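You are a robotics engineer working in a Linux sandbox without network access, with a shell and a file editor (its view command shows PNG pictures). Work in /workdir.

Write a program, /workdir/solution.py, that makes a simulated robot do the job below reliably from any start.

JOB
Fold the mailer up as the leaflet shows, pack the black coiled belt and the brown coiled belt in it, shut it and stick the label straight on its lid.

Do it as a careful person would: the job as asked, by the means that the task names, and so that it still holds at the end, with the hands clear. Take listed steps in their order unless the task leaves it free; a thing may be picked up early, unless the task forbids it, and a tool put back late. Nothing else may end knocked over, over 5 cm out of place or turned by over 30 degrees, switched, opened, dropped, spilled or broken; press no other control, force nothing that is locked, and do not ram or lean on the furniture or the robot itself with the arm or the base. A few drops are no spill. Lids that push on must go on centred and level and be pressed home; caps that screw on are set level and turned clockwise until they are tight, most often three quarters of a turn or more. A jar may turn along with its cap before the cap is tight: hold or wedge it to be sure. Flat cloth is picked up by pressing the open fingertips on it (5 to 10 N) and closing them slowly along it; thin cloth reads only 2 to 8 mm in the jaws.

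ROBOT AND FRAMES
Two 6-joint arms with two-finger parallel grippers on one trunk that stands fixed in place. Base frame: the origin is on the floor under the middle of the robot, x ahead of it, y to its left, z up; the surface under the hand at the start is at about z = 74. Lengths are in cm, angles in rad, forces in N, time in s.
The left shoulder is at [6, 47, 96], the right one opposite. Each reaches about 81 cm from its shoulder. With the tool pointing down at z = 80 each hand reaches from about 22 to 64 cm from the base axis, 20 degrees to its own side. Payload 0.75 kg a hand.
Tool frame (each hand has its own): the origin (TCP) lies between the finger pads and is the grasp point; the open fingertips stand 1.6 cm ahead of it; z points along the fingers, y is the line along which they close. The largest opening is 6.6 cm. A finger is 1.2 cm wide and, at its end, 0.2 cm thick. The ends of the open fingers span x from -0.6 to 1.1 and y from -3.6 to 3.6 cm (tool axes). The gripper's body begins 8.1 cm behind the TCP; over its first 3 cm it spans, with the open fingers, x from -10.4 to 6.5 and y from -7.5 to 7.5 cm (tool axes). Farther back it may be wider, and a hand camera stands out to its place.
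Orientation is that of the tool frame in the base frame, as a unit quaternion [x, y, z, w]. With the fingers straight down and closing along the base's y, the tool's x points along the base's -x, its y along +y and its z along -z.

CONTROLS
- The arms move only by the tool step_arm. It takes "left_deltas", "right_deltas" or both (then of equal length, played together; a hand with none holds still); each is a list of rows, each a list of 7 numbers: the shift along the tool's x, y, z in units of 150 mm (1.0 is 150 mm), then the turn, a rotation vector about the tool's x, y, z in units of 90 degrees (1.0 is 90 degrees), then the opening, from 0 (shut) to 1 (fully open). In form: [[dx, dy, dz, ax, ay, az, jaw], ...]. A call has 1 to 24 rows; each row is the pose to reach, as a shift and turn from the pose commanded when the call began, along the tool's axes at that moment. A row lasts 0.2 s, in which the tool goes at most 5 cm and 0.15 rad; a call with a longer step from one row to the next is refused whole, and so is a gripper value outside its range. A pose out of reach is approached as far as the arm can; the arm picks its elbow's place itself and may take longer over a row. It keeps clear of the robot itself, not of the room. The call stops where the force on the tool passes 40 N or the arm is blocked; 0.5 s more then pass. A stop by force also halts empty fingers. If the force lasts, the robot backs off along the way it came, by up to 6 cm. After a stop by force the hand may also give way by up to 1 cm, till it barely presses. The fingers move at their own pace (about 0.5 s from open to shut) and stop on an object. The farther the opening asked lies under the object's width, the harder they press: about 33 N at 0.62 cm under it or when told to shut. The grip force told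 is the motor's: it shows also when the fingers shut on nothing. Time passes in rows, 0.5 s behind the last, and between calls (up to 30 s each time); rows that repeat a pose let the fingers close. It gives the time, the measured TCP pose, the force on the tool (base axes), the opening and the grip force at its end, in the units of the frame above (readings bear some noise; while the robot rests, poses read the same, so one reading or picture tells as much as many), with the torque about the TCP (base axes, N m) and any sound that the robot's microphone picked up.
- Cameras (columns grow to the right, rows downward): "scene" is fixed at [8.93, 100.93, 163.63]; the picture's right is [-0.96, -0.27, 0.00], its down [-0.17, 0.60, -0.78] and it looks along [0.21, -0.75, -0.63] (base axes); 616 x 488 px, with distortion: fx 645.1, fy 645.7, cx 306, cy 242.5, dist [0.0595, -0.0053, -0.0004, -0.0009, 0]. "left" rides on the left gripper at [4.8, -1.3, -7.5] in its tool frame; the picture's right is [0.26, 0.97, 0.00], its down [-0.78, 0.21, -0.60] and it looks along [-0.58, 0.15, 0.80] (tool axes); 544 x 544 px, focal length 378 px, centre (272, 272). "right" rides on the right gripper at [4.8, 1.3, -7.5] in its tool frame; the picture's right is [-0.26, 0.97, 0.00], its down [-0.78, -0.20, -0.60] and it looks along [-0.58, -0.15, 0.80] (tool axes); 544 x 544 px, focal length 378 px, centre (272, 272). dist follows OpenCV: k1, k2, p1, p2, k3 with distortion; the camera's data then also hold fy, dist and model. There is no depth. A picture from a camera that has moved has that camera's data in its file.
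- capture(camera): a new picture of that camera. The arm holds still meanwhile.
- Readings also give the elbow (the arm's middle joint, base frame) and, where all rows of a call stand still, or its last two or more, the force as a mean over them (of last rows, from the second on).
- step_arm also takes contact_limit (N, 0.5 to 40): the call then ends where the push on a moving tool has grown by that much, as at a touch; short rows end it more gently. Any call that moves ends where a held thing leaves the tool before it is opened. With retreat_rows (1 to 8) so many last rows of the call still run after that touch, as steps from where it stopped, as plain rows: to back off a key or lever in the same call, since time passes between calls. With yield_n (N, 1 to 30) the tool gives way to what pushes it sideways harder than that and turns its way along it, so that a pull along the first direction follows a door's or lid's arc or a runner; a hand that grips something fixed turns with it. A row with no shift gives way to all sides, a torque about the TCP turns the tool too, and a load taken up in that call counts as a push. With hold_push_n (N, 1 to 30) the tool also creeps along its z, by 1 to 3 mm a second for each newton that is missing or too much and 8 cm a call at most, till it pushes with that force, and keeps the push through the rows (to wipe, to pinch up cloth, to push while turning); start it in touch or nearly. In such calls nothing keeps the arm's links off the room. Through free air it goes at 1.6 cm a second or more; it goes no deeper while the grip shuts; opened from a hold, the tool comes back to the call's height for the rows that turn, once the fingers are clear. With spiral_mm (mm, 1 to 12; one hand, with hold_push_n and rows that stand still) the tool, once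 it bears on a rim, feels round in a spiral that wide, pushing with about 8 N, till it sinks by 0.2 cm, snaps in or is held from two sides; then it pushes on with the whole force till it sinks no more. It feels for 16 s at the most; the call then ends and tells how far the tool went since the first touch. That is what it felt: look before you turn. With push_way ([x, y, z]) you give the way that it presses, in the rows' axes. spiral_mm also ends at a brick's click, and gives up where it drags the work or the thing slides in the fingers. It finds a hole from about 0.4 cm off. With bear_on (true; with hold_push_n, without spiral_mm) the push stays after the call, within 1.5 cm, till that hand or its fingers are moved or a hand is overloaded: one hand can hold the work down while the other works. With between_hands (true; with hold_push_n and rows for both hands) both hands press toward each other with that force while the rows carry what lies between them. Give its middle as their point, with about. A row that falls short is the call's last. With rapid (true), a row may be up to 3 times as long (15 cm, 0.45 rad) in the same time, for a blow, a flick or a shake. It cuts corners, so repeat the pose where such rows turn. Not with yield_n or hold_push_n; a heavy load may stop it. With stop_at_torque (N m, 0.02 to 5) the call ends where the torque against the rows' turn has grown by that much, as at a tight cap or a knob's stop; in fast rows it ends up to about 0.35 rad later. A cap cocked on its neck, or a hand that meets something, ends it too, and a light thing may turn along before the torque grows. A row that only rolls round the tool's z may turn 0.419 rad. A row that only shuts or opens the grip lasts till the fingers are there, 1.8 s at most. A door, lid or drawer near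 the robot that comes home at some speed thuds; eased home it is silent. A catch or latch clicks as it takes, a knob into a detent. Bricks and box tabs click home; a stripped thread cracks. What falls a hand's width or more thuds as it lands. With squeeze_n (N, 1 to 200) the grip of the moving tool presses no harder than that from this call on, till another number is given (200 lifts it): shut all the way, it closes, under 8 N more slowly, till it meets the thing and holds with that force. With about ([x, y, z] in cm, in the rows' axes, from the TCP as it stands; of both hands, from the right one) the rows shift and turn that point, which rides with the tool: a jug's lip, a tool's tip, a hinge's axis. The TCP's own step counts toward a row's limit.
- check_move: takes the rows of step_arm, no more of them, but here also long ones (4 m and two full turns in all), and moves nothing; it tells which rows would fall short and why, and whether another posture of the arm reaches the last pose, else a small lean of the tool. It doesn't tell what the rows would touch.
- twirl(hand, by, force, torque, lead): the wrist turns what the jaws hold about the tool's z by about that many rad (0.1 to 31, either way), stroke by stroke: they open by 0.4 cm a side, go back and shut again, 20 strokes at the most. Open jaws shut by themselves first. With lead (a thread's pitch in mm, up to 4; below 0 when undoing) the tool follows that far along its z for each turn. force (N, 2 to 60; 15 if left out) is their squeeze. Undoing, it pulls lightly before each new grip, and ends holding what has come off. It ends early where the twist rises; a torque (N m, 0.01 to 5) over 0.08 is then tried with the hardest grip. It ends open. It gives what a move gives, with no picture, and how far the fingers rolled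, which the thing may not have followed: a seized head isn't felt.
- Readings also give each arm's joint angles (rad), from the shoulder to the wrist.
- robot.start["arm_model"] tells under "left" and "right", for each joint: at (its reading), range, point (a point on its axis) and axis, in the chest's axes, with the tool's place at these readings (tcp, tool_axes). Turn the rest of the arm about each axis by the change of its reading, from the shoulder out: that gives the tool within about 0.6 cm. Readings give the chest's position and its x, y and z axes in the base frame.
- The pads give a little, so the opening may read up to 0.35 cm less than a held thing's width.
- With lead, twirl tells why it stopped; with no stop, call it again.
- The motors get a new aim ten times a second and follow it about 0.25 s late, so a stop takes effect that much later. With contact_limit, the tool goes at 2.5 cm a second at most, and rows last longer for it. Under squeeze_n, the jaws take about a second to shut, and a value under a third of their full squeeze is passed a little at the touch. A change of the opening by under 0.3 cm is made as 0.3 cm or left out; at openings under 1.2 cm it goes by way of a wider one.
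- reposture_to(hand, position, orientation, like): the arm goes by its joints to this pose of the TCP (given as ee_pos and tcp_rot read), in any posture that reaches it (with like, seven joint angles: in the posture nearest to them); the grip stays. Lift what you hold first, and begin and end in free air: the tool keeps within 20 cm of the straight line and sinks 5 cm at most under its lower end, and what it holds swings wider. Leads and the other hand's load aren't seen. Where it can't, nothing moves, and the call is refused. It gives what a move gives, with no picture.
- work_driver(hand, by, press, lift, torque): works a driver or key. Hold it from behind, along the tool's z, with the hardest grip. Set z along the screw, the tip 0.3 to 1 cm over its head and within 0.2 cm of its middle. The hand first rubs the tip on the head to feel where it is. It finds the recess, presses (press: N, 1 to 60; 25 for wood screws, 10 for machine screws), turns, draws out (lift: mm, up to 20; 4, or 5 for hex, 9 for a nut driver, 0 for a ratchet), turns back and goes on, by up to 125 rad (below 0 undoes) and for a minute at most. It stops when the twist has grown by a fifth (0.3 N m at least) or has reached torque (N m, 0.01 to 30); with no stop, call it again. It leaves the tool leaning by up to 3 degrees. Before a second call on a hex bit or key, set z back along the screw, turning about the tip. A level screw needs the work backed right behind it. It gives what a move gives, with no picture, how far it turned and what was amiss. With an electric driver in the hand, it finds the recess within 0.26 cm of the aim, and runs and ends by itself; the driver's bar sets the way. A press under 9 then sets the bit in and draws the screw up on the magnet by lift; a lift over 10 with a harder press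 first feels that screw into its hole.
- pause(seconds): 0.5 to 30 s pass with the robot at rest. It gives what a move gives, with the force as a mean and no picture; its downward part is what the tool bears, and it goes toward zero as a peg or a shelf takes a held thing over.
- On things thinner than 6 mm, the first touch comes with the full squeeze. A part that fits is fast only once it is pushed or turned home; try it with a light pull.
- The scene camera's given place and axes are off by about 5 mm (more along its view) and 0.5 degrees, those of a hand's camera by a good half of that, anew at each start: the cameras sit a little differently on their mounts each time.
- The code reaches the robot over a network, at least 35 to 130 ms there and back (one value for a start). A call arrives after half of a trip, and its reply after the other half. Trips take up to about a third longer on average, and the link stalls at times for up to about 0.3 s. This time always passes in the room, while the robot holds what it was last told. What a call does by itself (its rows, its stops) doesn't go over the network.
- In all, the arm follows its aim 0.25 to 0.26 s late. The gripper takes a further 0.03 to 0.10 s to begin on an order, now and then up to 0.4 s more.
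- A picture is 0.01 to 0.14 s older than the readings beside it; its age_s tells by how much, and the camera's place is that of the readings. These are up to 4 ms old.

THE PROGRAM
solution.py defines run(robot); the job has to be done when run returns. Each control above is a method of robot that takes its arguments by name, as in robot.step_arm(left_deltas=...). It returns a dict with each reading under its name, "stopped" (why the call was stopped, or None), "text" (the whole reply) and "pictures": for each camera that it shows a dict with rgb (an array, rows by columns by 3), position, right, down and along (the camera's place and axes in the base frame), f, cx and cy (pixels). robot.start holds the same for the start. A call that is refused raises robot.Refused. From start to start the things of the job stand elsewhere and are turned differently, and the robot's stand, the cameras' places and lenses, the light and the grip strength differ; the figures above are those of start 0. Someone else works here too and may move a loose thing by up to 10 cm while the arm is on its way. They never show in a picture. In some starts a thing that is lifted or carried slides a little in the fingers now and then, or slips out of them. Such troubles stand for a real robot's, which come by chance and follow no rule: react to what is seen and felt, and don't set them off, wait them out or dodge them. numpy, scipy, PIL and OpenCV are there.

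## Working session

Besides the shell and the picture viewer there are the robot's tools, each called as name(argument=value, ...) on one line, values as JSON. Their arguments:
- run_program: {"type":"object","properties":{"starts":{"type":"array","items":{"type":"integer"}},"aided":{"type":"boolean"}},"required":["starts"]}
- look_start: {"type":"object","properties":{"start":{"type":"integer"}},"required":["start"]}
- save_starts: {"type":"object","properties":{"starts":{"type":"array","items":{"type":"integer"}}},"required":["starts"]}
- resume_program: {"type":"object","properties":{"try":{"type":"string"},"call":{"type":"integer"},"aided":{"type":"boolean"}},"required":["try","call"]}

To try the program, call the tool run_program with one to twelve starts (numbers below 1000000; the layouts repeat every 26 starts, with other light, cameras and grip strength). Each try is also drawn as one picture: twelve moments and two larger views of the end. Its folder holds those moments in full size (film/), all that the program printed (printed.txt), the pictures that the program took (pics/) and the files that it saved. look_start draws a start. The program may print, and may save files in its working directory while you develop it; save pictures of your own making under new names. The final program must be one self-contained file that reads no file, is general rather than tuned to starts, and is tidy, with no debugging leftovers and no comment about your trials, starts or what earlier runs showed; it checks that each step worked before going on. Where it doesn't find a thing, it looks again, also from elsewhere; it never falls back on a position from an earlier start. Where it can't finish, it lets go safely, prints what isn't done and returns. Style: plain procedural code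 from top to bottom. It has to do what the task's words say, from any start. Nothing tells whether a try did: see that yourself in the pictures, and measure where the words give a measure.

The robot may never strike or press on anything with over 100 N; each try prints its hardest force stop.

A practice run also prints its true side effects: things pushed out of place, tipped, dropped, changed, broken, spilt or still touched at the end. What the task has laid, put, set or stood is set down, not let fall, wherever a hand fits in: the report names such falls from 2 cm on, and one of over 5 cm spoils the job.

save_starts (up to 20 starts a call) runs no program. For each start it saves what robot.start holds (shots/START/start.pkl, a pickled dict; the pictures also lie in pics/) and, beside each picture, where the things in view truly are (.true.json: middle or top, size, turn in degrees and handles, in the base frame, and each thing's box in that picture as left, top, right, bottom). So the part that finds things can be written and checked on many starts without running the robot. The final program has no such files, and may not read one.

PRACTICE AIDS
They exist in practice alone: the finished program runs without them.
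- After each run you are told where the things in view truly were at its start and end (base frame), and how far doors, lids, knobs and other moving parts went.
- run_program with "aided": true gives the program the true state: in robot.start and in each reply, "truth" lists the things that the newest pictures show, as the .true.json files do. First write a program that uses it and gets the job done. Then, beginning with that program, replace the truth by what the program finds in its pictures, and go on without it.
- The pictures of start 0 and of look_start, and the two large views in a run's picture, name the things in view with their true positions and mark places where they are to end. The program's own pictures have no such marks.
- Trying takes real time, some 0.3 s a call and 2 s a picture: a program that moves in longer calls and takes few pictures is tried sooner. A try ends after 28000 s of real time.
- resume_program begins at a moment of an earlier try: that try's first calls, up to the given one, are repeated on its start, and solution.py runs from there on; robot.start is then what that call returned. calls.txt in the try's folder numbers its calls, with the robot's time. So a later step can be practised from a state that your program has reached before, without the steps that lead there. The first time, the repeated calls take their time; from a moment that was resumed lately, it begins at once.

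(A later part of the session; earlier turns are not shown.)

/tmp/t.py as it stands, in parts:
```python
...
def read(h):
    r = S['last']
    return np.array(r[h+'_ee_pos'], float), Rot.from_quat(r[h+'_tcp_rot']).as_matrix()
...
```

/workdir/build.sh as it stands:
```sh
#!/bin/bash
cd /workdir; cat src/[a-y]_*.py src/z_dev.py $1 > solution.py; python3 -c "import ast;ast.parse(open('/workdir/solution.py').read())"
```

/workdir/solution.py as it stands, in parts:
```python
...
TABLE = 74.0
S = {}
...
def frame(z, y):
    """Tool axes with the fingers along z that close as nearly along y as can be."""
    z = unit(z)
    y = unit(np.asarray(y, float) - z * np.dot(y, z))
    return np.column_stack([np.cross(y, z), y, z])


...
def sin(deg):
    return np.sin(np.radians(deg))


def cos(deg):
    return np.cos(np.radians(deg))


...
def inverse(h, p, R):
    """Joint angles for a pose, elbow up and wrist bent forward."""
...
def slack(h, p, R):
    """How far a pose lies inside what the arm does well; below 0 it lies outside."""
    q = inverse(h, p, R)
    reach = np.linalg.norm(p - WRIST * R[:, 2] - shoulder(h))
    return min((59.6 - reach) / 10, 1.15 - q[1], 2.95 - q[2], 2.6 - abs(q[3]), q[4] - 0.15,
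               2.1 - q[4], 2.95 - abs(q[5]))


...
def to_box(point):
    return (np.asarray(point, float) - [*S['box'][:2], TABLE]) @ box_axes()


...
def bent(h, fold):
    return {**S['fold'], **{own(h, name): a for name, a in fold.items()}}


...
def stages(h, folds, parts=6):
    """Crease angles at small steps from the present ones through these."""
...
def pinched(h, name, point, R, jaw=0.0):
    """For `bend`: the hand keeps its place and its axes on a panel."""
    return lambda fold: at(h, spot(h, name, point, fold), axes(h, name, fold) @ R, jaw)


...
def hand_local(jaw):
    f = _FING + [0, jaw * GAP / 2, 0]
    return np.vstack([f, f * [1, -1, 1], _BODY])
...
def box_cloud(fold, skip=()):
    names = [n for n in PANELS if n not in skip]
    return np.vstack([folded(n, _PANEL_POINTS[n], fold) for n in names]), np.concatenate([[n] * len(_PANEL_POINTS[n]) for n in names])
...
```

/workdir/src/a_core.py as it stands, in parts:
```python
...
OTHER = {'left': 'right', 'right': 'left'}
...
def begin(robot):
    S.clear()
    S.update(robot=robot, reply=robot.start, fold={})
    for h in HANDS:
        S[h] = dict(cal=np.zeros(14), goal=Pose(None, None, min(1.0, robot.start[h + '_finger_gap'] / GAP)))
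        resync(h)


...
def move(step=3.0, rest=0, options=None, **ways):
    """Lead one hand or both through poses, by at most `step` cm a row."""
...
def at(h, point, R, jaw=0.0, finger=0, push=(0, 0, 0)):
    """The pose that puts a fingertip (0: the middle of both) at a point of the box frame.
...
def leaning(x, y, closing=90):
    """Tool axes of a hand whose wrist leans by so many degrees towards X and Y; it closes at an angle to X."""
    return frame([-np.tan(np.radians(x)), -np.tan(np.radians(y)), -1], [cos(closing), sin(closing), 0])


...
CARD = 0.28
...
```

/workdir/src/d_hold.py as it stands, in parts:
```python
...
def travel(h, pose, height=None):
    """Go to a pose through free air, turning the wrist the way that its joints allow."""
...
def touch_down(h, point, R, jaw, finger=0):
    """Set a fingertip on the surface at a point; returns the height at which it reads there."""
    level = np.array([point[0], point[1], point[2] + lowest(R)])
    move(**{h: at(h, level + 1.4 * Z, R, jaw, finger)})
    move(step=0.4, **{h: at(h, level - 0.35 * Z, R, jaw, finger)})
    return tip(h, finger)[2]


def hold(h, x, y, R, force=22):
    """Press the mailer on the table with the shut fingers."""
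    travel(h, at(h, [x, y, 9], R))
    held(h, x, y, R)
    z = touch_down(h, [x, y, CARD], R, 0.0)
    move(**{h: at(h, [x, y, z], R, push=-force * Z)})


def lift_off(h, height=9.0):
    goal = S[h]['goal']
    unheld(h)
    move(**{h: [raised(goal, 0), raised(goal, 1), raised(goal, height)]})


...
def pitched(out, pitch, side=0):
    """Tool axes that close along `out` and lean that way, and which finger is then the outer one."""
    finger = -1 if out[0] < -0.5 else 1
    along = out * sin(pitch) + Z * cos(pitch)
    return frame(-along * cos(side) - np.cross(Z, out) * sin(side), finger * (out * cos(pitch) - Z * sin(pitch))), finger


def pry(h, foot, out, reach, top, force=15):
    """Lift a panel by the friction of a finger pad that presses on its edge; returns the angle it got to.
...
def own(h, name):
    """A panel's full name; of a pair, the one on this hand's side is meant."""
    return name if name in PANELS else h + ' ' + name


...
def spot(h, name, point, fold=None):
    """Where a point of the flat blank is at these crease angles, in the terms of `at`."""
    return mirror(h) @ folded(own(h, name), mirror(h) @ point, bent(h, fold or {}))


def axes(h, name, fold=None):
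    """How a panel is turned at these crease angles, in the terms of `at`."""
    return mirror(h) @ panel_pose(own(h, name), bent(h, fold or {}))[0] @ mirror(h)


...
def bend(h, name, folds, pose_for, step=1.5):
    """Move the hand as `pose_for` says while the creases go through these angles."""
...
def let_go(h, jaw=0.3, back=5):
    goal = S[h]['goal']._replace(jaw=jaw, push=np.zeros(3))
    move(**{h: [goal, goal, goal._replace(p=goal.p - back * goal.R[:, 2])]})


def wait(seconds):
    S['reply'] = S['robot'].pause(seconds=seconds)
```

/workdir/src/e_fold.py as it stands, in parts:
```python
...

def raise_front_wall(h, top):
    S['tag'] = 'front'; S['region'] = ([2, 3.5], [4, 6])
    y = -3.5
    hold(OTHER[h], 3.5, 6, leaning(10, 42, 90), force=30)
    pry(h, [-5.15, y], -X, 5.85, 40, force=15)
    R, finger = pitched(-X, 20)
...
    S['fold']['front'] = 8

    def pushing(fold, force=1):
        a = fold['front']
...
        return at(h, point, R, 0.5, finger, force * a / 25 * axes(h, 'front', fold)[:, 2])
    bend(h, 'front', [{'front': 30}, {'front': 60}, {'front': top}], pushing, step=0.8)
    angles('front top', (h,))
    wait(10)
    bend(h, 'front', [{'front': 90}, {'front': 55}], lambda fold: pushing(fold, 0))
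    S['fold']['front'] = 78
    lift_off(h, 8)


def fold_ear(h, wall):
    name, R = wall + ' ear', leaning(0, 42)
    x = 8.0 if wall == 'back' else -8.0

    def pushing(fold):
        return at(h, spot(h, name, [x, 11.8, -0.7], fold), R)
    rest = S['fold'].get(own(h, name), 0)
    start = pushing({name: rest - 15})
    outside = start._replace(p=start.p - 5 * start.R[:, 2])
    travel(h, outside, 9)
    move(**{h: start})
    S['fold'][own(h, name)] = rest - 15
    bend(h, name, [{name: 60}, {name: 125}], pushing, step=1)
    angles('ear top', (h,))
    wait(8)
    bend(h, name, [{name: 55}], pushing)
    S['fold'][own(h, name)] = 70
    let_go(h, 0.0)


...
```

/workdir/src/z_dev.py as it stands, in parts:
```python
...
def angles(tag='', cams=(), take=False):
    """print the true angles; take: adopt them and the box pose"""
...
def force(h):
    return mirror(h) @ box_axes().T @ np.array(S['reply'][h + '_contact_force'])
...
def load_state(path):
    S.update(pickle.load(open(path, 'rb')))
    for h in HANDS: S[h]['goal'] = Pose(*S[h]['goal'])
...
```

View /workdir/tmp/s.png

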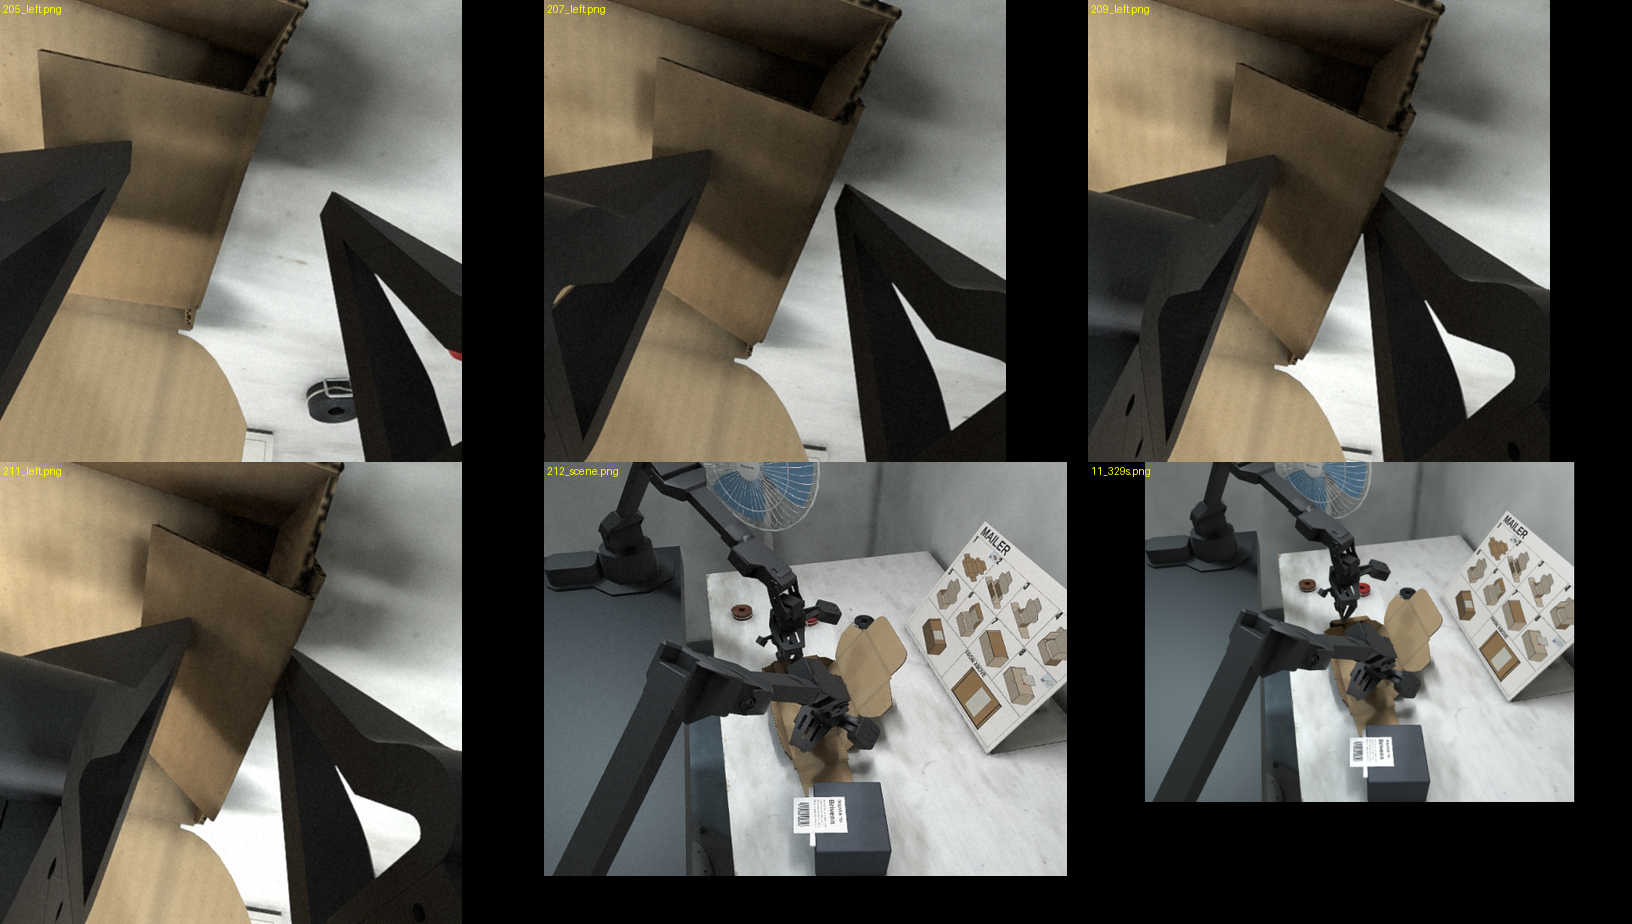

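```bash
cd /workdir && cat > dev/search.py <<'EOF'
"""offline helper: exec(open('dev/search.py').read()); rate(h, poses, folds, skip)"""
import numpy as np, itertools
exec(open('/workdir/solution.py').read())
S['fold']={}; S['box']=np.array([41,0,0.])
_TREES={}
def tree_for(fold,skip):
    key=(tuple(sorted((k,round(v)) for k,v in fold.items())),skip)
    if key not in _TREES: _TREES[key]=cKDTree(box_cloud(fold,skip)[0])
    return _TREES[key]
def rate(h,poses,folds,skip=(),floor=-9,depth=-1.0):
    q=np.array([inverse(h,p.p,p.R) for p in poses]); sl=min(slack(h,p.p,p.R) for p in poses)
    if len(q)>1 and abs(np.diff(q,axis=0)).max()>2.2: sl=min(sl,-1)
    if sl*10<=floor: return -9,None
    low=near=box=99; who=None
    for p,f in zip(poses,folds):
        loc=hand_local(p.jaw); c=loc@p.R.T+p.p
        low=min(low,c[-len(_BODY):,2].min()-TABLE); near=min(near,np.r_[c[c[:,2]<86,0],99].min())
    if min(low,near-15.5)<=floor: return -9,None
    for p,f in zip(poses,folds):
        loc=hand_local(p.jaw)[::2]; loc=loc[loc[:,2]<depth]; d=tree_for(f,skip).query(to_box(loc@p.R.T+p.p),distance_upper_bound=3)[0]
        if d.min()<box: box=d.min(); who=loc[d.argmin()]
    return min(sl*10,low,near-15.5,box),'slack %.2f low %.1f x %.0f box %.1f %s q3 %s q5 %s'%(sl,low,near,box,who,q[[0,len(q)//2,-1],3],q[[0,len(q)//2,-1],5])
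EOF
cat > tmp/k.py <<'EOF'
exec(open('/workdir/dev/search.py').read())
h='left'
for wall,s,other in (('back',1,{}),('front',-1,{'back':88})):
  for start in ((0,50),(40,20),(60,20)):
    out=[]
    for phi,flip,u,e1,e2 in itertools.product(range(0,71,10),(1,-1),(2.3,3.3),(10,-15,-35),(-40,-60,-80)):
        S['fold']=dict(other); S['fold'].update({wall:start[0],'left %s ear'%wall:start[1]})
        g=pinched(h,wall+' ear',[s*(5.15+u),10.05,.14],frame([-s*sin(phi),-cos(phi),0],-flip*Z))
        st=[{wall:start[0],wall+' ear':start[1]}]+stages(h,[{wall:90,wall+' ear':e1},{wall:150,wall+' ear':e2}],3)
        v,t=rate(h,[g(f) for f in st],[bent(h,f) for f in st],('left %s ear'%wall,),-0.5,-2)
        if t: out.append((round(v,2),phi,flip,u,e1,e2,t))
    print(wall,start)
    for o in sorted(out,reverse=True)[:4]: print('  ',*o)
EOF
time python3 tmp/k.py
```

```text
back (0, 50)
   0.31 20 1 3.3 10 -60 slack 0.03 low 0.5 x 36 box 0.4 [ 6.5 -3.  -7. ] q3 [-0.8  -1.97 -0.65] q5 [-0.02  2.67  2.73]
   0.31 20 1 3.3 10 -80 slack 0.03 low 0.6 x 36 box 0.4 [ 6.5 -3.  -7. ] q3 [-0.8  -1.97 -0.25] q5 [-0.02  2.67  2.47]
   -0.28 20 1 3.3 -15 -60 slack 0.03 low -0.3 x 40 box 0.9 [ 6.5   0.43 -7.  ] q3 [-0.8  -1.4  -0.65] q5 [-0.02  2.34  2.73]
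   -0.28 20 1 3.3 -15 -80 slack 0.03 low -0.3 x 41 box 0.9 [ 6.5   0.43 -7.  ] q3 [-0.8  -1.4  -0.25] q5 [-0.02  2.34  2.47]
back (40, 20)
   1.27 40 1 2.3 10 -60 slack 0.13 low 1.4 x 31 box 1.3 [-2.8   1.04 -5.  ] q3 [-1.   -1.57 -0.36] q5 [0.93 2.23 2.42]
   1.27 40 1 2.3 10 -80 slack 0.13 low 1.4 x 32 box 1.3 [-2.8   1.04 -5.  ] q3 [-1.   -1.57  0.05] q5 [0.93 2.23 2.21]
   1.24 40 1 2.3 -15 -60 slack 0.13 low 1.4 x 31 box 1.2 [-2.8  0.  -5. ] q3 [-1.   -1.09 -0.36] q5 [0.93 2.09 2.42]
   1.24 40 1 2.3 -15 -80 slack 0.13 low 1.4 x 32 box 1.2 [-2.8  0.  -5. ] q3 [-1.   -1.09  0.05] q5 [0.93 2.09 2.21]
back (60, 20)
   1.82 30 1 3.3 10 -80 slack 0.32 low 2.3 x 36 box 1.8 [-1.8   1.05 -2.45] q3 [-1.41 -1.81 -0.13] q5 [1.59 2.49 2.37]
   1.72 30 1 3.3 -15 -60 slack 0.23 low 1.7 x 39 box 1.7 [-2.    0.   -2.96] q3 [-1.41 -1.26 -0.56] q5 [1.59 2.23 2.64]
   1.72 30 1 3.3 -15 -80 slack 0.23 low 1.7 x 40 box 1.7 [-2.    0.   -2.96] q3 [-1.41 -1.26 -0.13] q5 [1.59 2.23 2.37]
   1.31 40 1 2.3 10 -60 slack 0.21 low 3.0 x 31 box 1.3 [-2.8   1.04 -5.  ] q3 [-1.11 -1.57 -0.36] q5 [1.31 2.23 2.42]
front (0, 50)
front (40, 20)
   0.11 70 -1 2.3 -35 -40 slack 0.01 low 2.1 x 18 box 0.1 [ -7.64  -2.2  -11.9 ] q3 [ 2.03 -0.05 -0.66] q5 [-0.99  0.1   0.26]
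   0.1 70 -1 2.3 -15 -60 slack 0.04 low 2.8 x 18 box 0.1 [ -0.64  -3.2  -12.84] q3 [ 2.03 -0.36 -0.57] q5 [-0.99  0.78 -0.12]
   0.1 70 -1 2.3 -35 -60 slack 0.01 low 2.8 x 18 box 0.1 [ -0.64  -3.2  -12.84] q3 [ 2.03 -0.05 -0.57] q5 [-0.99  0.1  -0.12]
   0.09 70 -1 2.3 10 -40 slack 0.03 low 2.1 x 18 box 0.1 [ -3.2    1.92 -11.57] q3 [ 2.03 -0.48 -0.66] q5 [-0.99  1.34  0.26]
front (60, 20)
   0.63 40 1 2.3 10 -40 slack 0.41 low 0.8 x 27 box 0.6 [ 6.5   0.43 -9.5 ] q3 [-1.87 -1.45 -0.96] q5 [ 0.08 -0.73 -2.53]
   0.37 40 1 2.3 -15 -40 slack 0.38 low 0.4 x 25 box 0.6 [ 6.5   0.43 -9.5 ] q3 [-1.87 -2.22 -0.96] q5 [ 0.08 -0.4  -2.53]
   0.18 40 1 3.3 10 -40 slack 0.40 low 1.8 x 26 box 0.2 [ 6.5   0.43 -7.83] q3 [-1.86 -1.42 -0.93] q5 [ 0.06 -0.76 -2.55]
   0.18 40 1 3.3 -15 -40 slack 0.40 low 1.4 x 25 box 0.2 [ 6.5   0.43 -7.83] q3 [-1.86 -2.19 -0.93] q5 [ 0.06 -0.44 -2.55]
real	0m6.640s
user	0m6.643s
sys	0m0.088s
```

```bash
cd /workdir && python3 - <<'EOF'
s=open('src/e_fold.py').read()
a=s.index('def raise_front_wall'); b=s.index('def fold_ear')
s=s[:a]+'''def overfold_back_wall(h, top):
    S['tag'] = 'back over'
    name, rest = own(h, 'back ear'), S['fold']['back']
    R, point = frame([-sin(30), -cos(30), 0], -Z), np.array([8.4, 10.05, CARD / 2])
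    grip, opened = pinched(h, 'back ear', point, R), pinched(h, 'back ear', point, R, 0.45)
    travel(h, pinched(h, 'back ear', point - 5.5 * R[:, 2], R, 0.45)({}))
    S['moving'] = (name,)
    move(step=1.2, rest=1, **{h: [opened({}), grip({}), grip({})]})
    bend(h, 'back ear', [{'back': 90, 'back ear': -12}, {'back': top, 'back ear': -60}], grip)
    angles('over', (OTHER[h], 'scene')); print(force(h))
    wait(10)
    bend(h, 'back ear', [{'back': 88, 'back ear': -15}], grip)
    let_go(h)
    S['moving'] = ()


def pry_front_wall(h):
    S['tag'] = 'front pry'; S['region'] = ([-2, 0, 2], [2, 4])
    hold(OTHER[h], 0, 3, leaning(0, 40, 0), force=30)
    pry(h, [-5.15, -2.2], -X, 5.85, 40, force=15)
    S['fold']['front'] = 10
    lift_off(h, 8)
    lift_off(OTHER[h], 8)


def overfold_front_wall(h, top):
    S['tag'] = 'front over'; S['region'] = ([1.5, 2.5, 3.5], [5, 7])
    y = 2.5
    hold(OTHER[h], 2.5, 6, leaning(0, 40, 0))
    R, finger = pitched(-X, 20)
    travel(h, at(h, [-11.9, y, 5], R, 0.5, finger))
    level = touch_down(h, [-11.9, y, 0], R, 0.5, finger)
    move(step=0.4, **{h: at(h, [-10.8, y, level], R, 0.5, finger, -3 * Z)})

    def pushing(fold, force=1):
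        a = fold['front']
        point = spot(h, 'front', [-5.15 - np.interp(a, [8, 30, 60], [5.6, 5.0, 4.5]), y, -0.1], fold)
        return at(h, point, R, 0.5, finger, force * a / 25 * axes(h, 'front', fold)[:, 2])
    bend(h, 'front', [{'front': 30}, {'front': 60}, {'front': top}], pushing, step=0.8)
    angles('front top', (h,))
    wait(10)
    bend(h, 'front', [{'front': 90}, {'front': 65}], lambda fold: pushing(fold, 0))
    S['fold']['front'] = 88
    lift_off(h, 8)
    lift_off(OTHER[h], 8)


'''+s[b:]
open('src/e_fold.py','w').write(s)
EOF
for b in 56 88; do cat > dev/e8.py <<EOF
def run(robot):
    begin(robot)
    load_state('/workdir/runs/011_start20/cal.pkl'); S['fold']={'back':$b,'left back ear':20}; S['box']=np.array([41,0,0.])
    pry_front_wall('left'); overfold_front_wall('left',146)
EOF
./build.sh dev/e8.py && OPT="front pry,front over" python3 dev/dry.py runs/011_start20/cal.pkl v | grep -v -e BOX -e HANDS; done
```

```text
   pry in -4.82 angle -179.3 r 1.3
  !! OPT front pry now slack 0.36 low 3.7 x 33 hand 0.1 box 1.5
  !! OPT front pry 0 0.5 2, 4, leaning(20, 46, 100) slack 0.19 low 0.8 x 38 hand 1.0 box 0.7
  !! OPT front pry 1 0.3 2, 4, leaning(-10, 54, 20) slack 0.32 low 0.6 x 34 hand 0.5 box 0.5
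  !! OPT front pry 2 0.2 2, 4, leaning(20, 38, 100) slack 0.18 low 2.3 x 39 hand 0.4 box 0.4
  !! OPT front pry 3 0.2 2, 4, leaning(10, 46, 120) slack 0.26 low 0.8 x 37 hand 0.4 box 0.4
  !! OPT front pry 4 0.2 2, 4, leaning(0, 46, 0) slack 0.32 low 2.5 x 35 hand 0.5 box 0.3
  !! OPT front over now slack 0.36 low 3.7 x 36 hand 2.9 box 0.4
  !! OPT front over 0 1.4 2.5, 7, leaning(10, 38, -140) slack 0.31 low 2.8 x 37 hand 1.6 box 1.6
  !! OPT front over 1 1.4 3.5, 7, leaning(0, 38, 40) slack 0.35 low 3.7 x 37 hand 1.5 box 1.6
  !! OPT front over 2 1.3 3.5, 7, leaning(0, 46, 40) slack 0.33 low 2.1 x 37 hand 3.2 box 1.5
  !! OPT front over 3 1.3 3.5, 7, leaning(-10, 30, 140) slack 0.28 low 4.1 x 36 hand 2.4 box 1.5
  !! OPT front over 4 1.3 3.5, 7, leaning(0, 38, -140) slack 0.36 low 2.9 x 36 hand 1.8 box 1.5
dry: calls 28 pics 0 time 54
   pry in -4.82 angle -179.3 r 1.3
  !! OPT front pry now slack 0.36 low 3.7 x 33 hand 0.1 box 0.4
  !! OPT front pry 0 0.1 2, 4, leaning(-10, 54, 20) slack 0.32 low 0.6 x 34 hand 0.5 box 0.3
  !! OPT front pry 1 0.1 2, 4, leaning(-20, 46, 20) slack 0.22 low 2.2 x 33 hand 0.3 box 0.4
  !! OPT front pry 2 0.1 0, 4, leaning(0, -2, 40) slack 0.15 low 9.2 x 34 hand 0.1 box 0.1
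  !! OPT front pry 3 0.1 2, 4, leaning(0, -2, -100) slack 0.12 low 9.2 x 31 hand 0.1 box 0.1
  !! OPT front pry 4 0.1 2, 2, leaning(0, -2, -180) slack 0.03 low 9.4 x 35 hand 0.1 box 0.1
  !! OPT front over now slack 0.36 low 3.7 x 36 hand 2.9 box 0.2
  !! OPT front over 0 0.5 2.5, 7, leaning(-10, 54, 0) slack 0.35 low 0.8 x 35 hand 2.1 box 0.7
  !! OPT front over 1 0.5 1.5, 7, leaning(10, 54, 0) slack 0.29 low 0.8 x 36 hand 3.4 box 0.7
  !! OPT front over 2 0.5 2.5, 7, leaning(-10, 38, 100) slack 0.29 low 2.6 x 36 hand 1.4 box 0.6
  !! OPT front over 3 0.4 1.5, 7, leaning(0, 54, 0) slack 0.33 low 1.0 x 35 hand 2.3 box 0.7
  !! OPT front over 4 0.3 2.5, 7, leaning(-10, 54, -20) slack 0.23 low 0.6 x 34 hand 0.6 box 0.7
dry: calls 28 pics 0 time 54
```

```bash
cd /workdir && ls && wc -l src/*.py dev/*.py && cat src/a_core.py
```

```text
build.sh
dev
pics
runs
shots
solution.py
src
start0
tmp
  307 src/a_core.py
  187 src/b_vision.py
   45 src/c_setup.py
  169 src/d_hold.py
  133 src/e_fold.py
  133 src/z_dev.py
   18 dev/aid.py
   58 dev/base0.py
   12 dev/crop.py
   52 dev/dry.py
   16 dev/e1.py
   38 dev/e2.py
   20 dev/e3.py
   16 dev/e4.py
   17 dev/e5.py
   28 dev/e6.py
   16 dev/e7.py
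    4 dev/e8.py
   28 dev/e9.py
   18 dev/fing.py
   38 dev/fing2.py
   71 dev/fit0.py
   22 dev/fit1.py
   26 dev/fit2.py
   35 dev/fit3.py
   15 dev/geo.py
   24 dev/kfit.py
   21 dev/kfit2.py
   19 dev/kfit3.py
   25 dev/kfit4.py
   23 dev/kin.py
    7 dev/mv.py
   22 dev/search.py
   14 dev/sheet.py
   28 dev/top.py
 1705 total
"""Fold a roll-end mailer, pack two coiled belts in it, shut it and label it.

Lengths are in cm.  The box frame has its origin on the table under the middle of the
mailer's floor, X towards the lid, Y to the left and Z up.
"""
from collections import namedtuple

import cv2
import numpy as np
from scipy.ndimage import map_coordinates
from scipy.optimize import least_squares
from scipy.spatial.transform import Rotation

HANDS = ('left', 'right')
SIDE = {'left': 1, 'right': -1}
OTHER = {'left': 'right', 'right': 'left'}
TABLE = 74.0
S = {}
# A hand's true place and axes, its opening, and the force that it is to exert (base frame).
Pose = namedtuple('Pose', 'p R jaw push', defaults=[np.zeros(3)])


class Trouble(Exception):
    """A step did not work out."""


# ---------------------------------------------------------------- geometry

def unit(v):
    v = np.asarray(v, float)
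    return v / np.linalg.norm(v)


def rot(axis, a):
    c, s = np.cos(a), np.sin(a)
    return np.array([[[1, 0, 0], [0, c, -s], [0, s, c]],
                     [[c, 0, s], [0, 1, 0], [-s, 0, c]],
                     [[c, -s, 0], [s, c, 0], [0, 0, 1]]][axis], float)


def turn(v):
    return cv2.Rodrigues(np.asarray(v, float))[0]


def turn_of(R):
    return Rotation.from_matrix(R).as_rotvec()


def frame(z, y):
    """Tool axes with the fingers along z that close as nearly along y as can be."""
    z = unit(z)
    y = unit(np.asarray(y, float) - z * np.dot(y, z))
    return np.column_stack([np.cross(y, z), y, z])


def wrap(a):
    return (a + np.pi) % (2 * np.pi) - np.pi


def sin(deg):
    return np.sin(np.radians(deg))


def cos(deg):
    return np.cos(np.radians(deg))


DOWN = frame([0, 0, -1], [0, 1, 0])

# ---------------------------------------------------------------- arm model

UPPER, FORE, WRIST, KINK = 30.594, 30.0, 19.97, 0.1974
STIFFNESS = 100 * np.array([95, 300, 300, 70, 80, 80.0])
GAP = 6.59
TIP_X, TIP_Z = 0.31, 1.65


def shoulder(h):
    return np.array([6.0, 47.0 * SIDE[h], 96.0])


def forward(h, q):
    """TCP and tool axes at these joint angles."""
    waist = rot(2, q[0])
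    fore = waist @ rot(1, q[1] + q[2])
    R = fore @ rot(2, q[3]) @ rot(1, q[4]) @ rot(2, q[5])
    upper = waist @ rot(1, q[1] + KINK)
    return shoulder(h) + UPPER * upper[:, 2] + FORE * fore[:, 2] + WRIST * R[:, 2], R


def inverse(h, p, R):
    """Joint angles for a pose, elbow up and wrist bent forward."""
    w = p - WRIST * R[:, 2] - shoulder(h)
    d = min(np.linalg.norm(w), UPPER + FORE - 1e-3)
    q0 = np.arctan2(w[1], w[0])
    q1 = (np.arctan2(np.hypot(w[0], w[1]), w[2]) - KINK
          - np.arccos((UPPER ** 2 + d * d - FORE ** 2) / (2 * UPPER * d)))
    q2 = np.pi + KINK - np.arccos((UPPER ** 2 + FORE ** 2 - d * d) / (2 * UPPER * FORE))
    E = (rot(2, q0) @ rot(1, q1 + q2)).T @ R
    return np.array([q0, q1, q2, np.arctan2(E[1, 2], E[0, 2]), np.arccos(np.clip(E[2, 2], -1, 1)),
                     np.arctan2(E[2, 1], -E[2, 0])])


def slack(h, p, R):
    """How far a pose lies inside what the arm does well; below 0 it lies outside."""
    q = inverse(h, p, R)
    reach = np.linalg.norm(p - WRIST * R[:, 2] - shoulder(h))
    return min((59.6 - reach) / 10, 1.15 - q[1], 2.95 - q[2], 2.6 - abs(q[3]), q[4] - 0.15,
               2.1 - q[4], 2.95 - abs(q[5]))


def joint_error(cal, q):
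    """True joint angles minus their readings."""
    e = cal[:6].copy()
    e[1] += cal[12] * (np.sin(q[1] + KINK) - 0.7)
    e[2] += cal[13] * (np.sin(q[1] + q[2]) - 0.9)
    return e


def read_pose(h):
    r = S['reply']
    return np.array(r[h + '_ee_pos'], float), Rotation.from_quat(r[h + '_tcp_rot']).as_matrix()


def read_joints(h):
    return inverse(h, *read_pose(h))


def true_pose(h):
    """Where the hand really is, by the calibrated model."""
    q = read_joints(h)
    return forward(h, q + joint_error(S[h]['cal'], q))


# ---------------------------------------------------------------- moving

def begin(robot):
    S.clear()
    S.update(robot=robot, reply=robot.start, fold={})
    for h in HANDS:
        S[h] = dict(cal=np.zeros(14), goal=Pose(None, None, min(1.0, robot.start[h + '_finger_gap'] / GAP)))
        resync(h)


def resync(h):
    """At the start and after a stop the robot aims at where the hand is."""
    arm = S[h]
    arm.update(sent=read_pose(h), q=read_joints(h), way=np.zeros(6), goal=Pose(*true_pose(h), arm['goal'].jaw))


def command_for(h, pose):
    """What to ask for so that the hand truly gets to a pose and pushes there, for all friction and sag."""
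    arm = S[h]
    q = inverse(h, pose.p, pose.R)
    q = q - joint_error(arm['cal'], q - arm['cal'][:6])
    if np.any(pose.push):
        ends = [p + TIP_Z * R[:, 2] for p, R in (forward(h, q + d) for d in 1e-4 * np.eye(7, 6))]
        q = q + (np.array(ends[:6]) - ends[6]) @ pose.push / 1e-4 / STIFFNESS
    arm['way'] = np.clip(arm['way'] + wrap(q - arm['q']) / 0.0015, -1, 1)
    arm['q'] = q
    load = np.sin(q[1] + KINK) + 0.6 * np.sin(q[1] + q[2])
    friction = np.array([2.7, 4.5 + 7 * load, 7.2, 2, 2.5, 2]) / 1000
    return forward(h, q + friction * arm['way'] - [0, (13 * load - 8.5) / 1000, 0, 0, 0, 0])


def between(a, b, t):
    return Pose(a.p + (b.p - a.p) * t, a.R @ turn(turn_of(a.R.T @ b.R) * t), a.jaw + (b.jaw - a.jaw) * t,
                a.push + (b.push - a.push) * t)


def rows_for(a, b, step):
    return max(1, int(np.ceil(max(np.linalg.norm(b.p - a.p) / step, abs(b.jaw - a.jaw) / 0.5,
                                  np.linalg.norm(b.push - a.push) / 6,
                                  np.linalg.norm(turn_of(a.R.T @ b.R)) / min(0.11, 0.1 * step)))))


def send(paths, **options):
    """Play equally long lists of poses, one a row.  Returns False if they were cut short."""
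    commands = {h: [(*command_for(h, pose), pose.jaw) for pose in path] for h, path in paths.items()}
    for h, path in paths.items():
        S[h]['goal'] = path[-1]
    for first in range(0, len(path), 24):
        rows = {}
        for h, poses in commands.items():
            p0, R0 = S[h]['sent']
            chunk = poses[first:first + 24]
            rows[h + '_deltas'] = [[*(R0.T @ (p - p0) / 15), *(turn_of(R0.T @ R) / (np.pi / 2)),
                                    float(np.clip(jaw, 0, 1))] for p, R, jaw in chunk]
            S[h]['sent'] = chunk[-1][:2]
        reply = S['reply'] = S['robot'].step_arm(**rows, **options)
        note(reply)
        if reply['stopped'] or any('out of reach' in key for key in reply):
            for h in paths:
                resync(h)
            return False
    return True


def move(step=3.0, rest=0, options=None, **ways):
    """Lead one hand or both through poses, by at most `step` cm a row."""
    ways = {h: way if isinstance(way, list) else [way] for h, way in ways.items()}
    legs = max(len(way) for way in ways.values())
    ways = {h: [S[h]['goal']] + way + [way[-1]] * (legs - len(way)) for h, way in ways.items()}
    paths = {h: [] for h in ways}
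    for k in range(legs):
        n = max(rows_for(way[k], way[k + 1], step) for way in ways.values())
        for h, way in ways.items():
            paths[h] += [between(way[k], way[k + 1], (i + 1) / n) for i in range(n)]
    for h, path in paths.items():
        path += [path[-1]] * rest
        check_path(h, path)
    return send(paths, **(options or {}))


# ---------------------------------------------------------------- the box frame

def box_axes():
    return rot(2, S['box'][2])


def to_base(point):
    return np.array([*S['box'][:2], TABLE]) + box_axes() @ np.asarray(point, float)


def to_box(point):
    return (np.asarray(point, float) - [*S['box'][:2], TABLE]) @ box_axes()


def tip_in_tool(jaw, finger):
    return np.array([TIP_X, finger * jaw * GAP / 2, TIP_Z])


def mirror(h):
    return np.diag([1.0, SIDE[h], 1.0])


def at(h, point, R, jaw=0.0, finger=0, push=(0, 0, 0)):
    """The pose that puts a fingertip (0: the middle of both) at a point of the box frame.

    All is given as for the left hand, and is mirrored for the right one.
    """
    M = mirror(h)
    R = box_axes() @ M @ R @ M
    return Pose(to_base(M @ point) - R @ tip_in_tool(jaw, SIDE[h] * finger), R, jaw, box_axes() @ M @ push)


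def tip(h, finger=0):
    """Where a fingertip is now, in the terms of `at`."""
    p, R = true_pose(h)
    return mirror(h) @ to_box(p + R @ tip_in_tool(S['reply'][h + '_finger_gap'] / GAP, SIDE[h] * finger))


def leaning(x, y, closing=90):
    """Tool axes of a hand whose wrist leans by so many degrees towards X and Y; it closes at an angle to X."""
    return frame([-np.tan(np.radians(x)), -np.tan(np.radians(y)), -1], [cos(closing), sin(closing), 0])


# ---------------------------------------------------------------- the mailer's panels

CARD = 0.28
X, Y, Z = np.eye(3)


def both_sides(half):
    return half + [(x, -y) for x, y in half[::-1]]


def panel_table():
    """For each panel: its parent, a point of its crease, the way it points when flat, and its outline."""
    ear = [(5.5, 8.48), (5.5, 12.7), (5.9, 13.05), (9.25, 13.05), (10.63, 10.7), (10.78, 8.48)]
    wing = [(11.25, 7.7), (11.65, 9.2), (12.25, 10.1), (13.0, 10.9), (14.1, 11.75), (15.4, 12.55), (18.4, 12.55),
            (20.05, 7.7)]
    tuck = [(20.97, 7.2), (24.2, 7.2), (25.0, 7.0), (25.6, 6.55), (26.0, 5.9), (26.1, 5.3)]
    table = {'floor': (None, 0, Z, both_sides([(-5.15, 8.82), (5.15, 8.82)])),
             'front': ('floor', 5.15, -X, both_sides([(-11.0, 1.05), (-11.0, 8.48), (-5.15, 8.48)])),
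             'back': ('floor', 5.15, X, both_sides([(5.15, 8.48), (11.06, 8.48)])),
             'lid': ('back', 11.06, X, both_sides([(11.06, 7.7), (20.97, 7.7)])),
             'tuck': ('lid', 20.97, X, both_sides(tuck))}
    for h, s in SIDE.items():
        for name, parent, crease, outline in (
                ('front ear', 'front', 8.48, [(-x, y) for x, y in ear]), ('back ear', 'back', 8.48, ear),
                ('wing', 'lid', 7.7, wing),
                ('outer', 'floor', 8.82, [(-5.25, 8.82), (-5.25, 14.73), (5.25, 14.73), (5.25, 8.82)]),
                ('top', h + ' outer', 14.73, [(-4.85, 14.73), (-4.85, 15.4), (4.85, 15.4), (4.85, 14.73)]),
                ('inner', h + ' top', 15.4, [(-4.85, 15.4), (-4.55, 20.8), (4.55, 20.8), (4.85, 15.4)])):
            table[h + ' ' + name] = (parent, crease, s * Y, [(x, s * y) for x, y in outline])
    return table


PANELS = panel_table()


def panel_pose(name, fold):
    """The turn and shift that take a panel from where it lay flat to where the creases' angles put it."""
    parent, crease, way, _ = PANELS[name]
    if parent is None:
        return np.eye(3), np.zeros(3)
    R, t = panel_pose(parent, fold)
    hinge, bend = crease * way + CARD / 2 * Z, turn(np.radians(fold.get(name, 0)) * np.cross(way, Z))
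    return R @ bend, R @ (hinge - bend @ hinge) + t


def folded(name, points, fold):
    R, t = panel_pose(name, fold)
    return np.asarray(points, float) @ R.T + t
```

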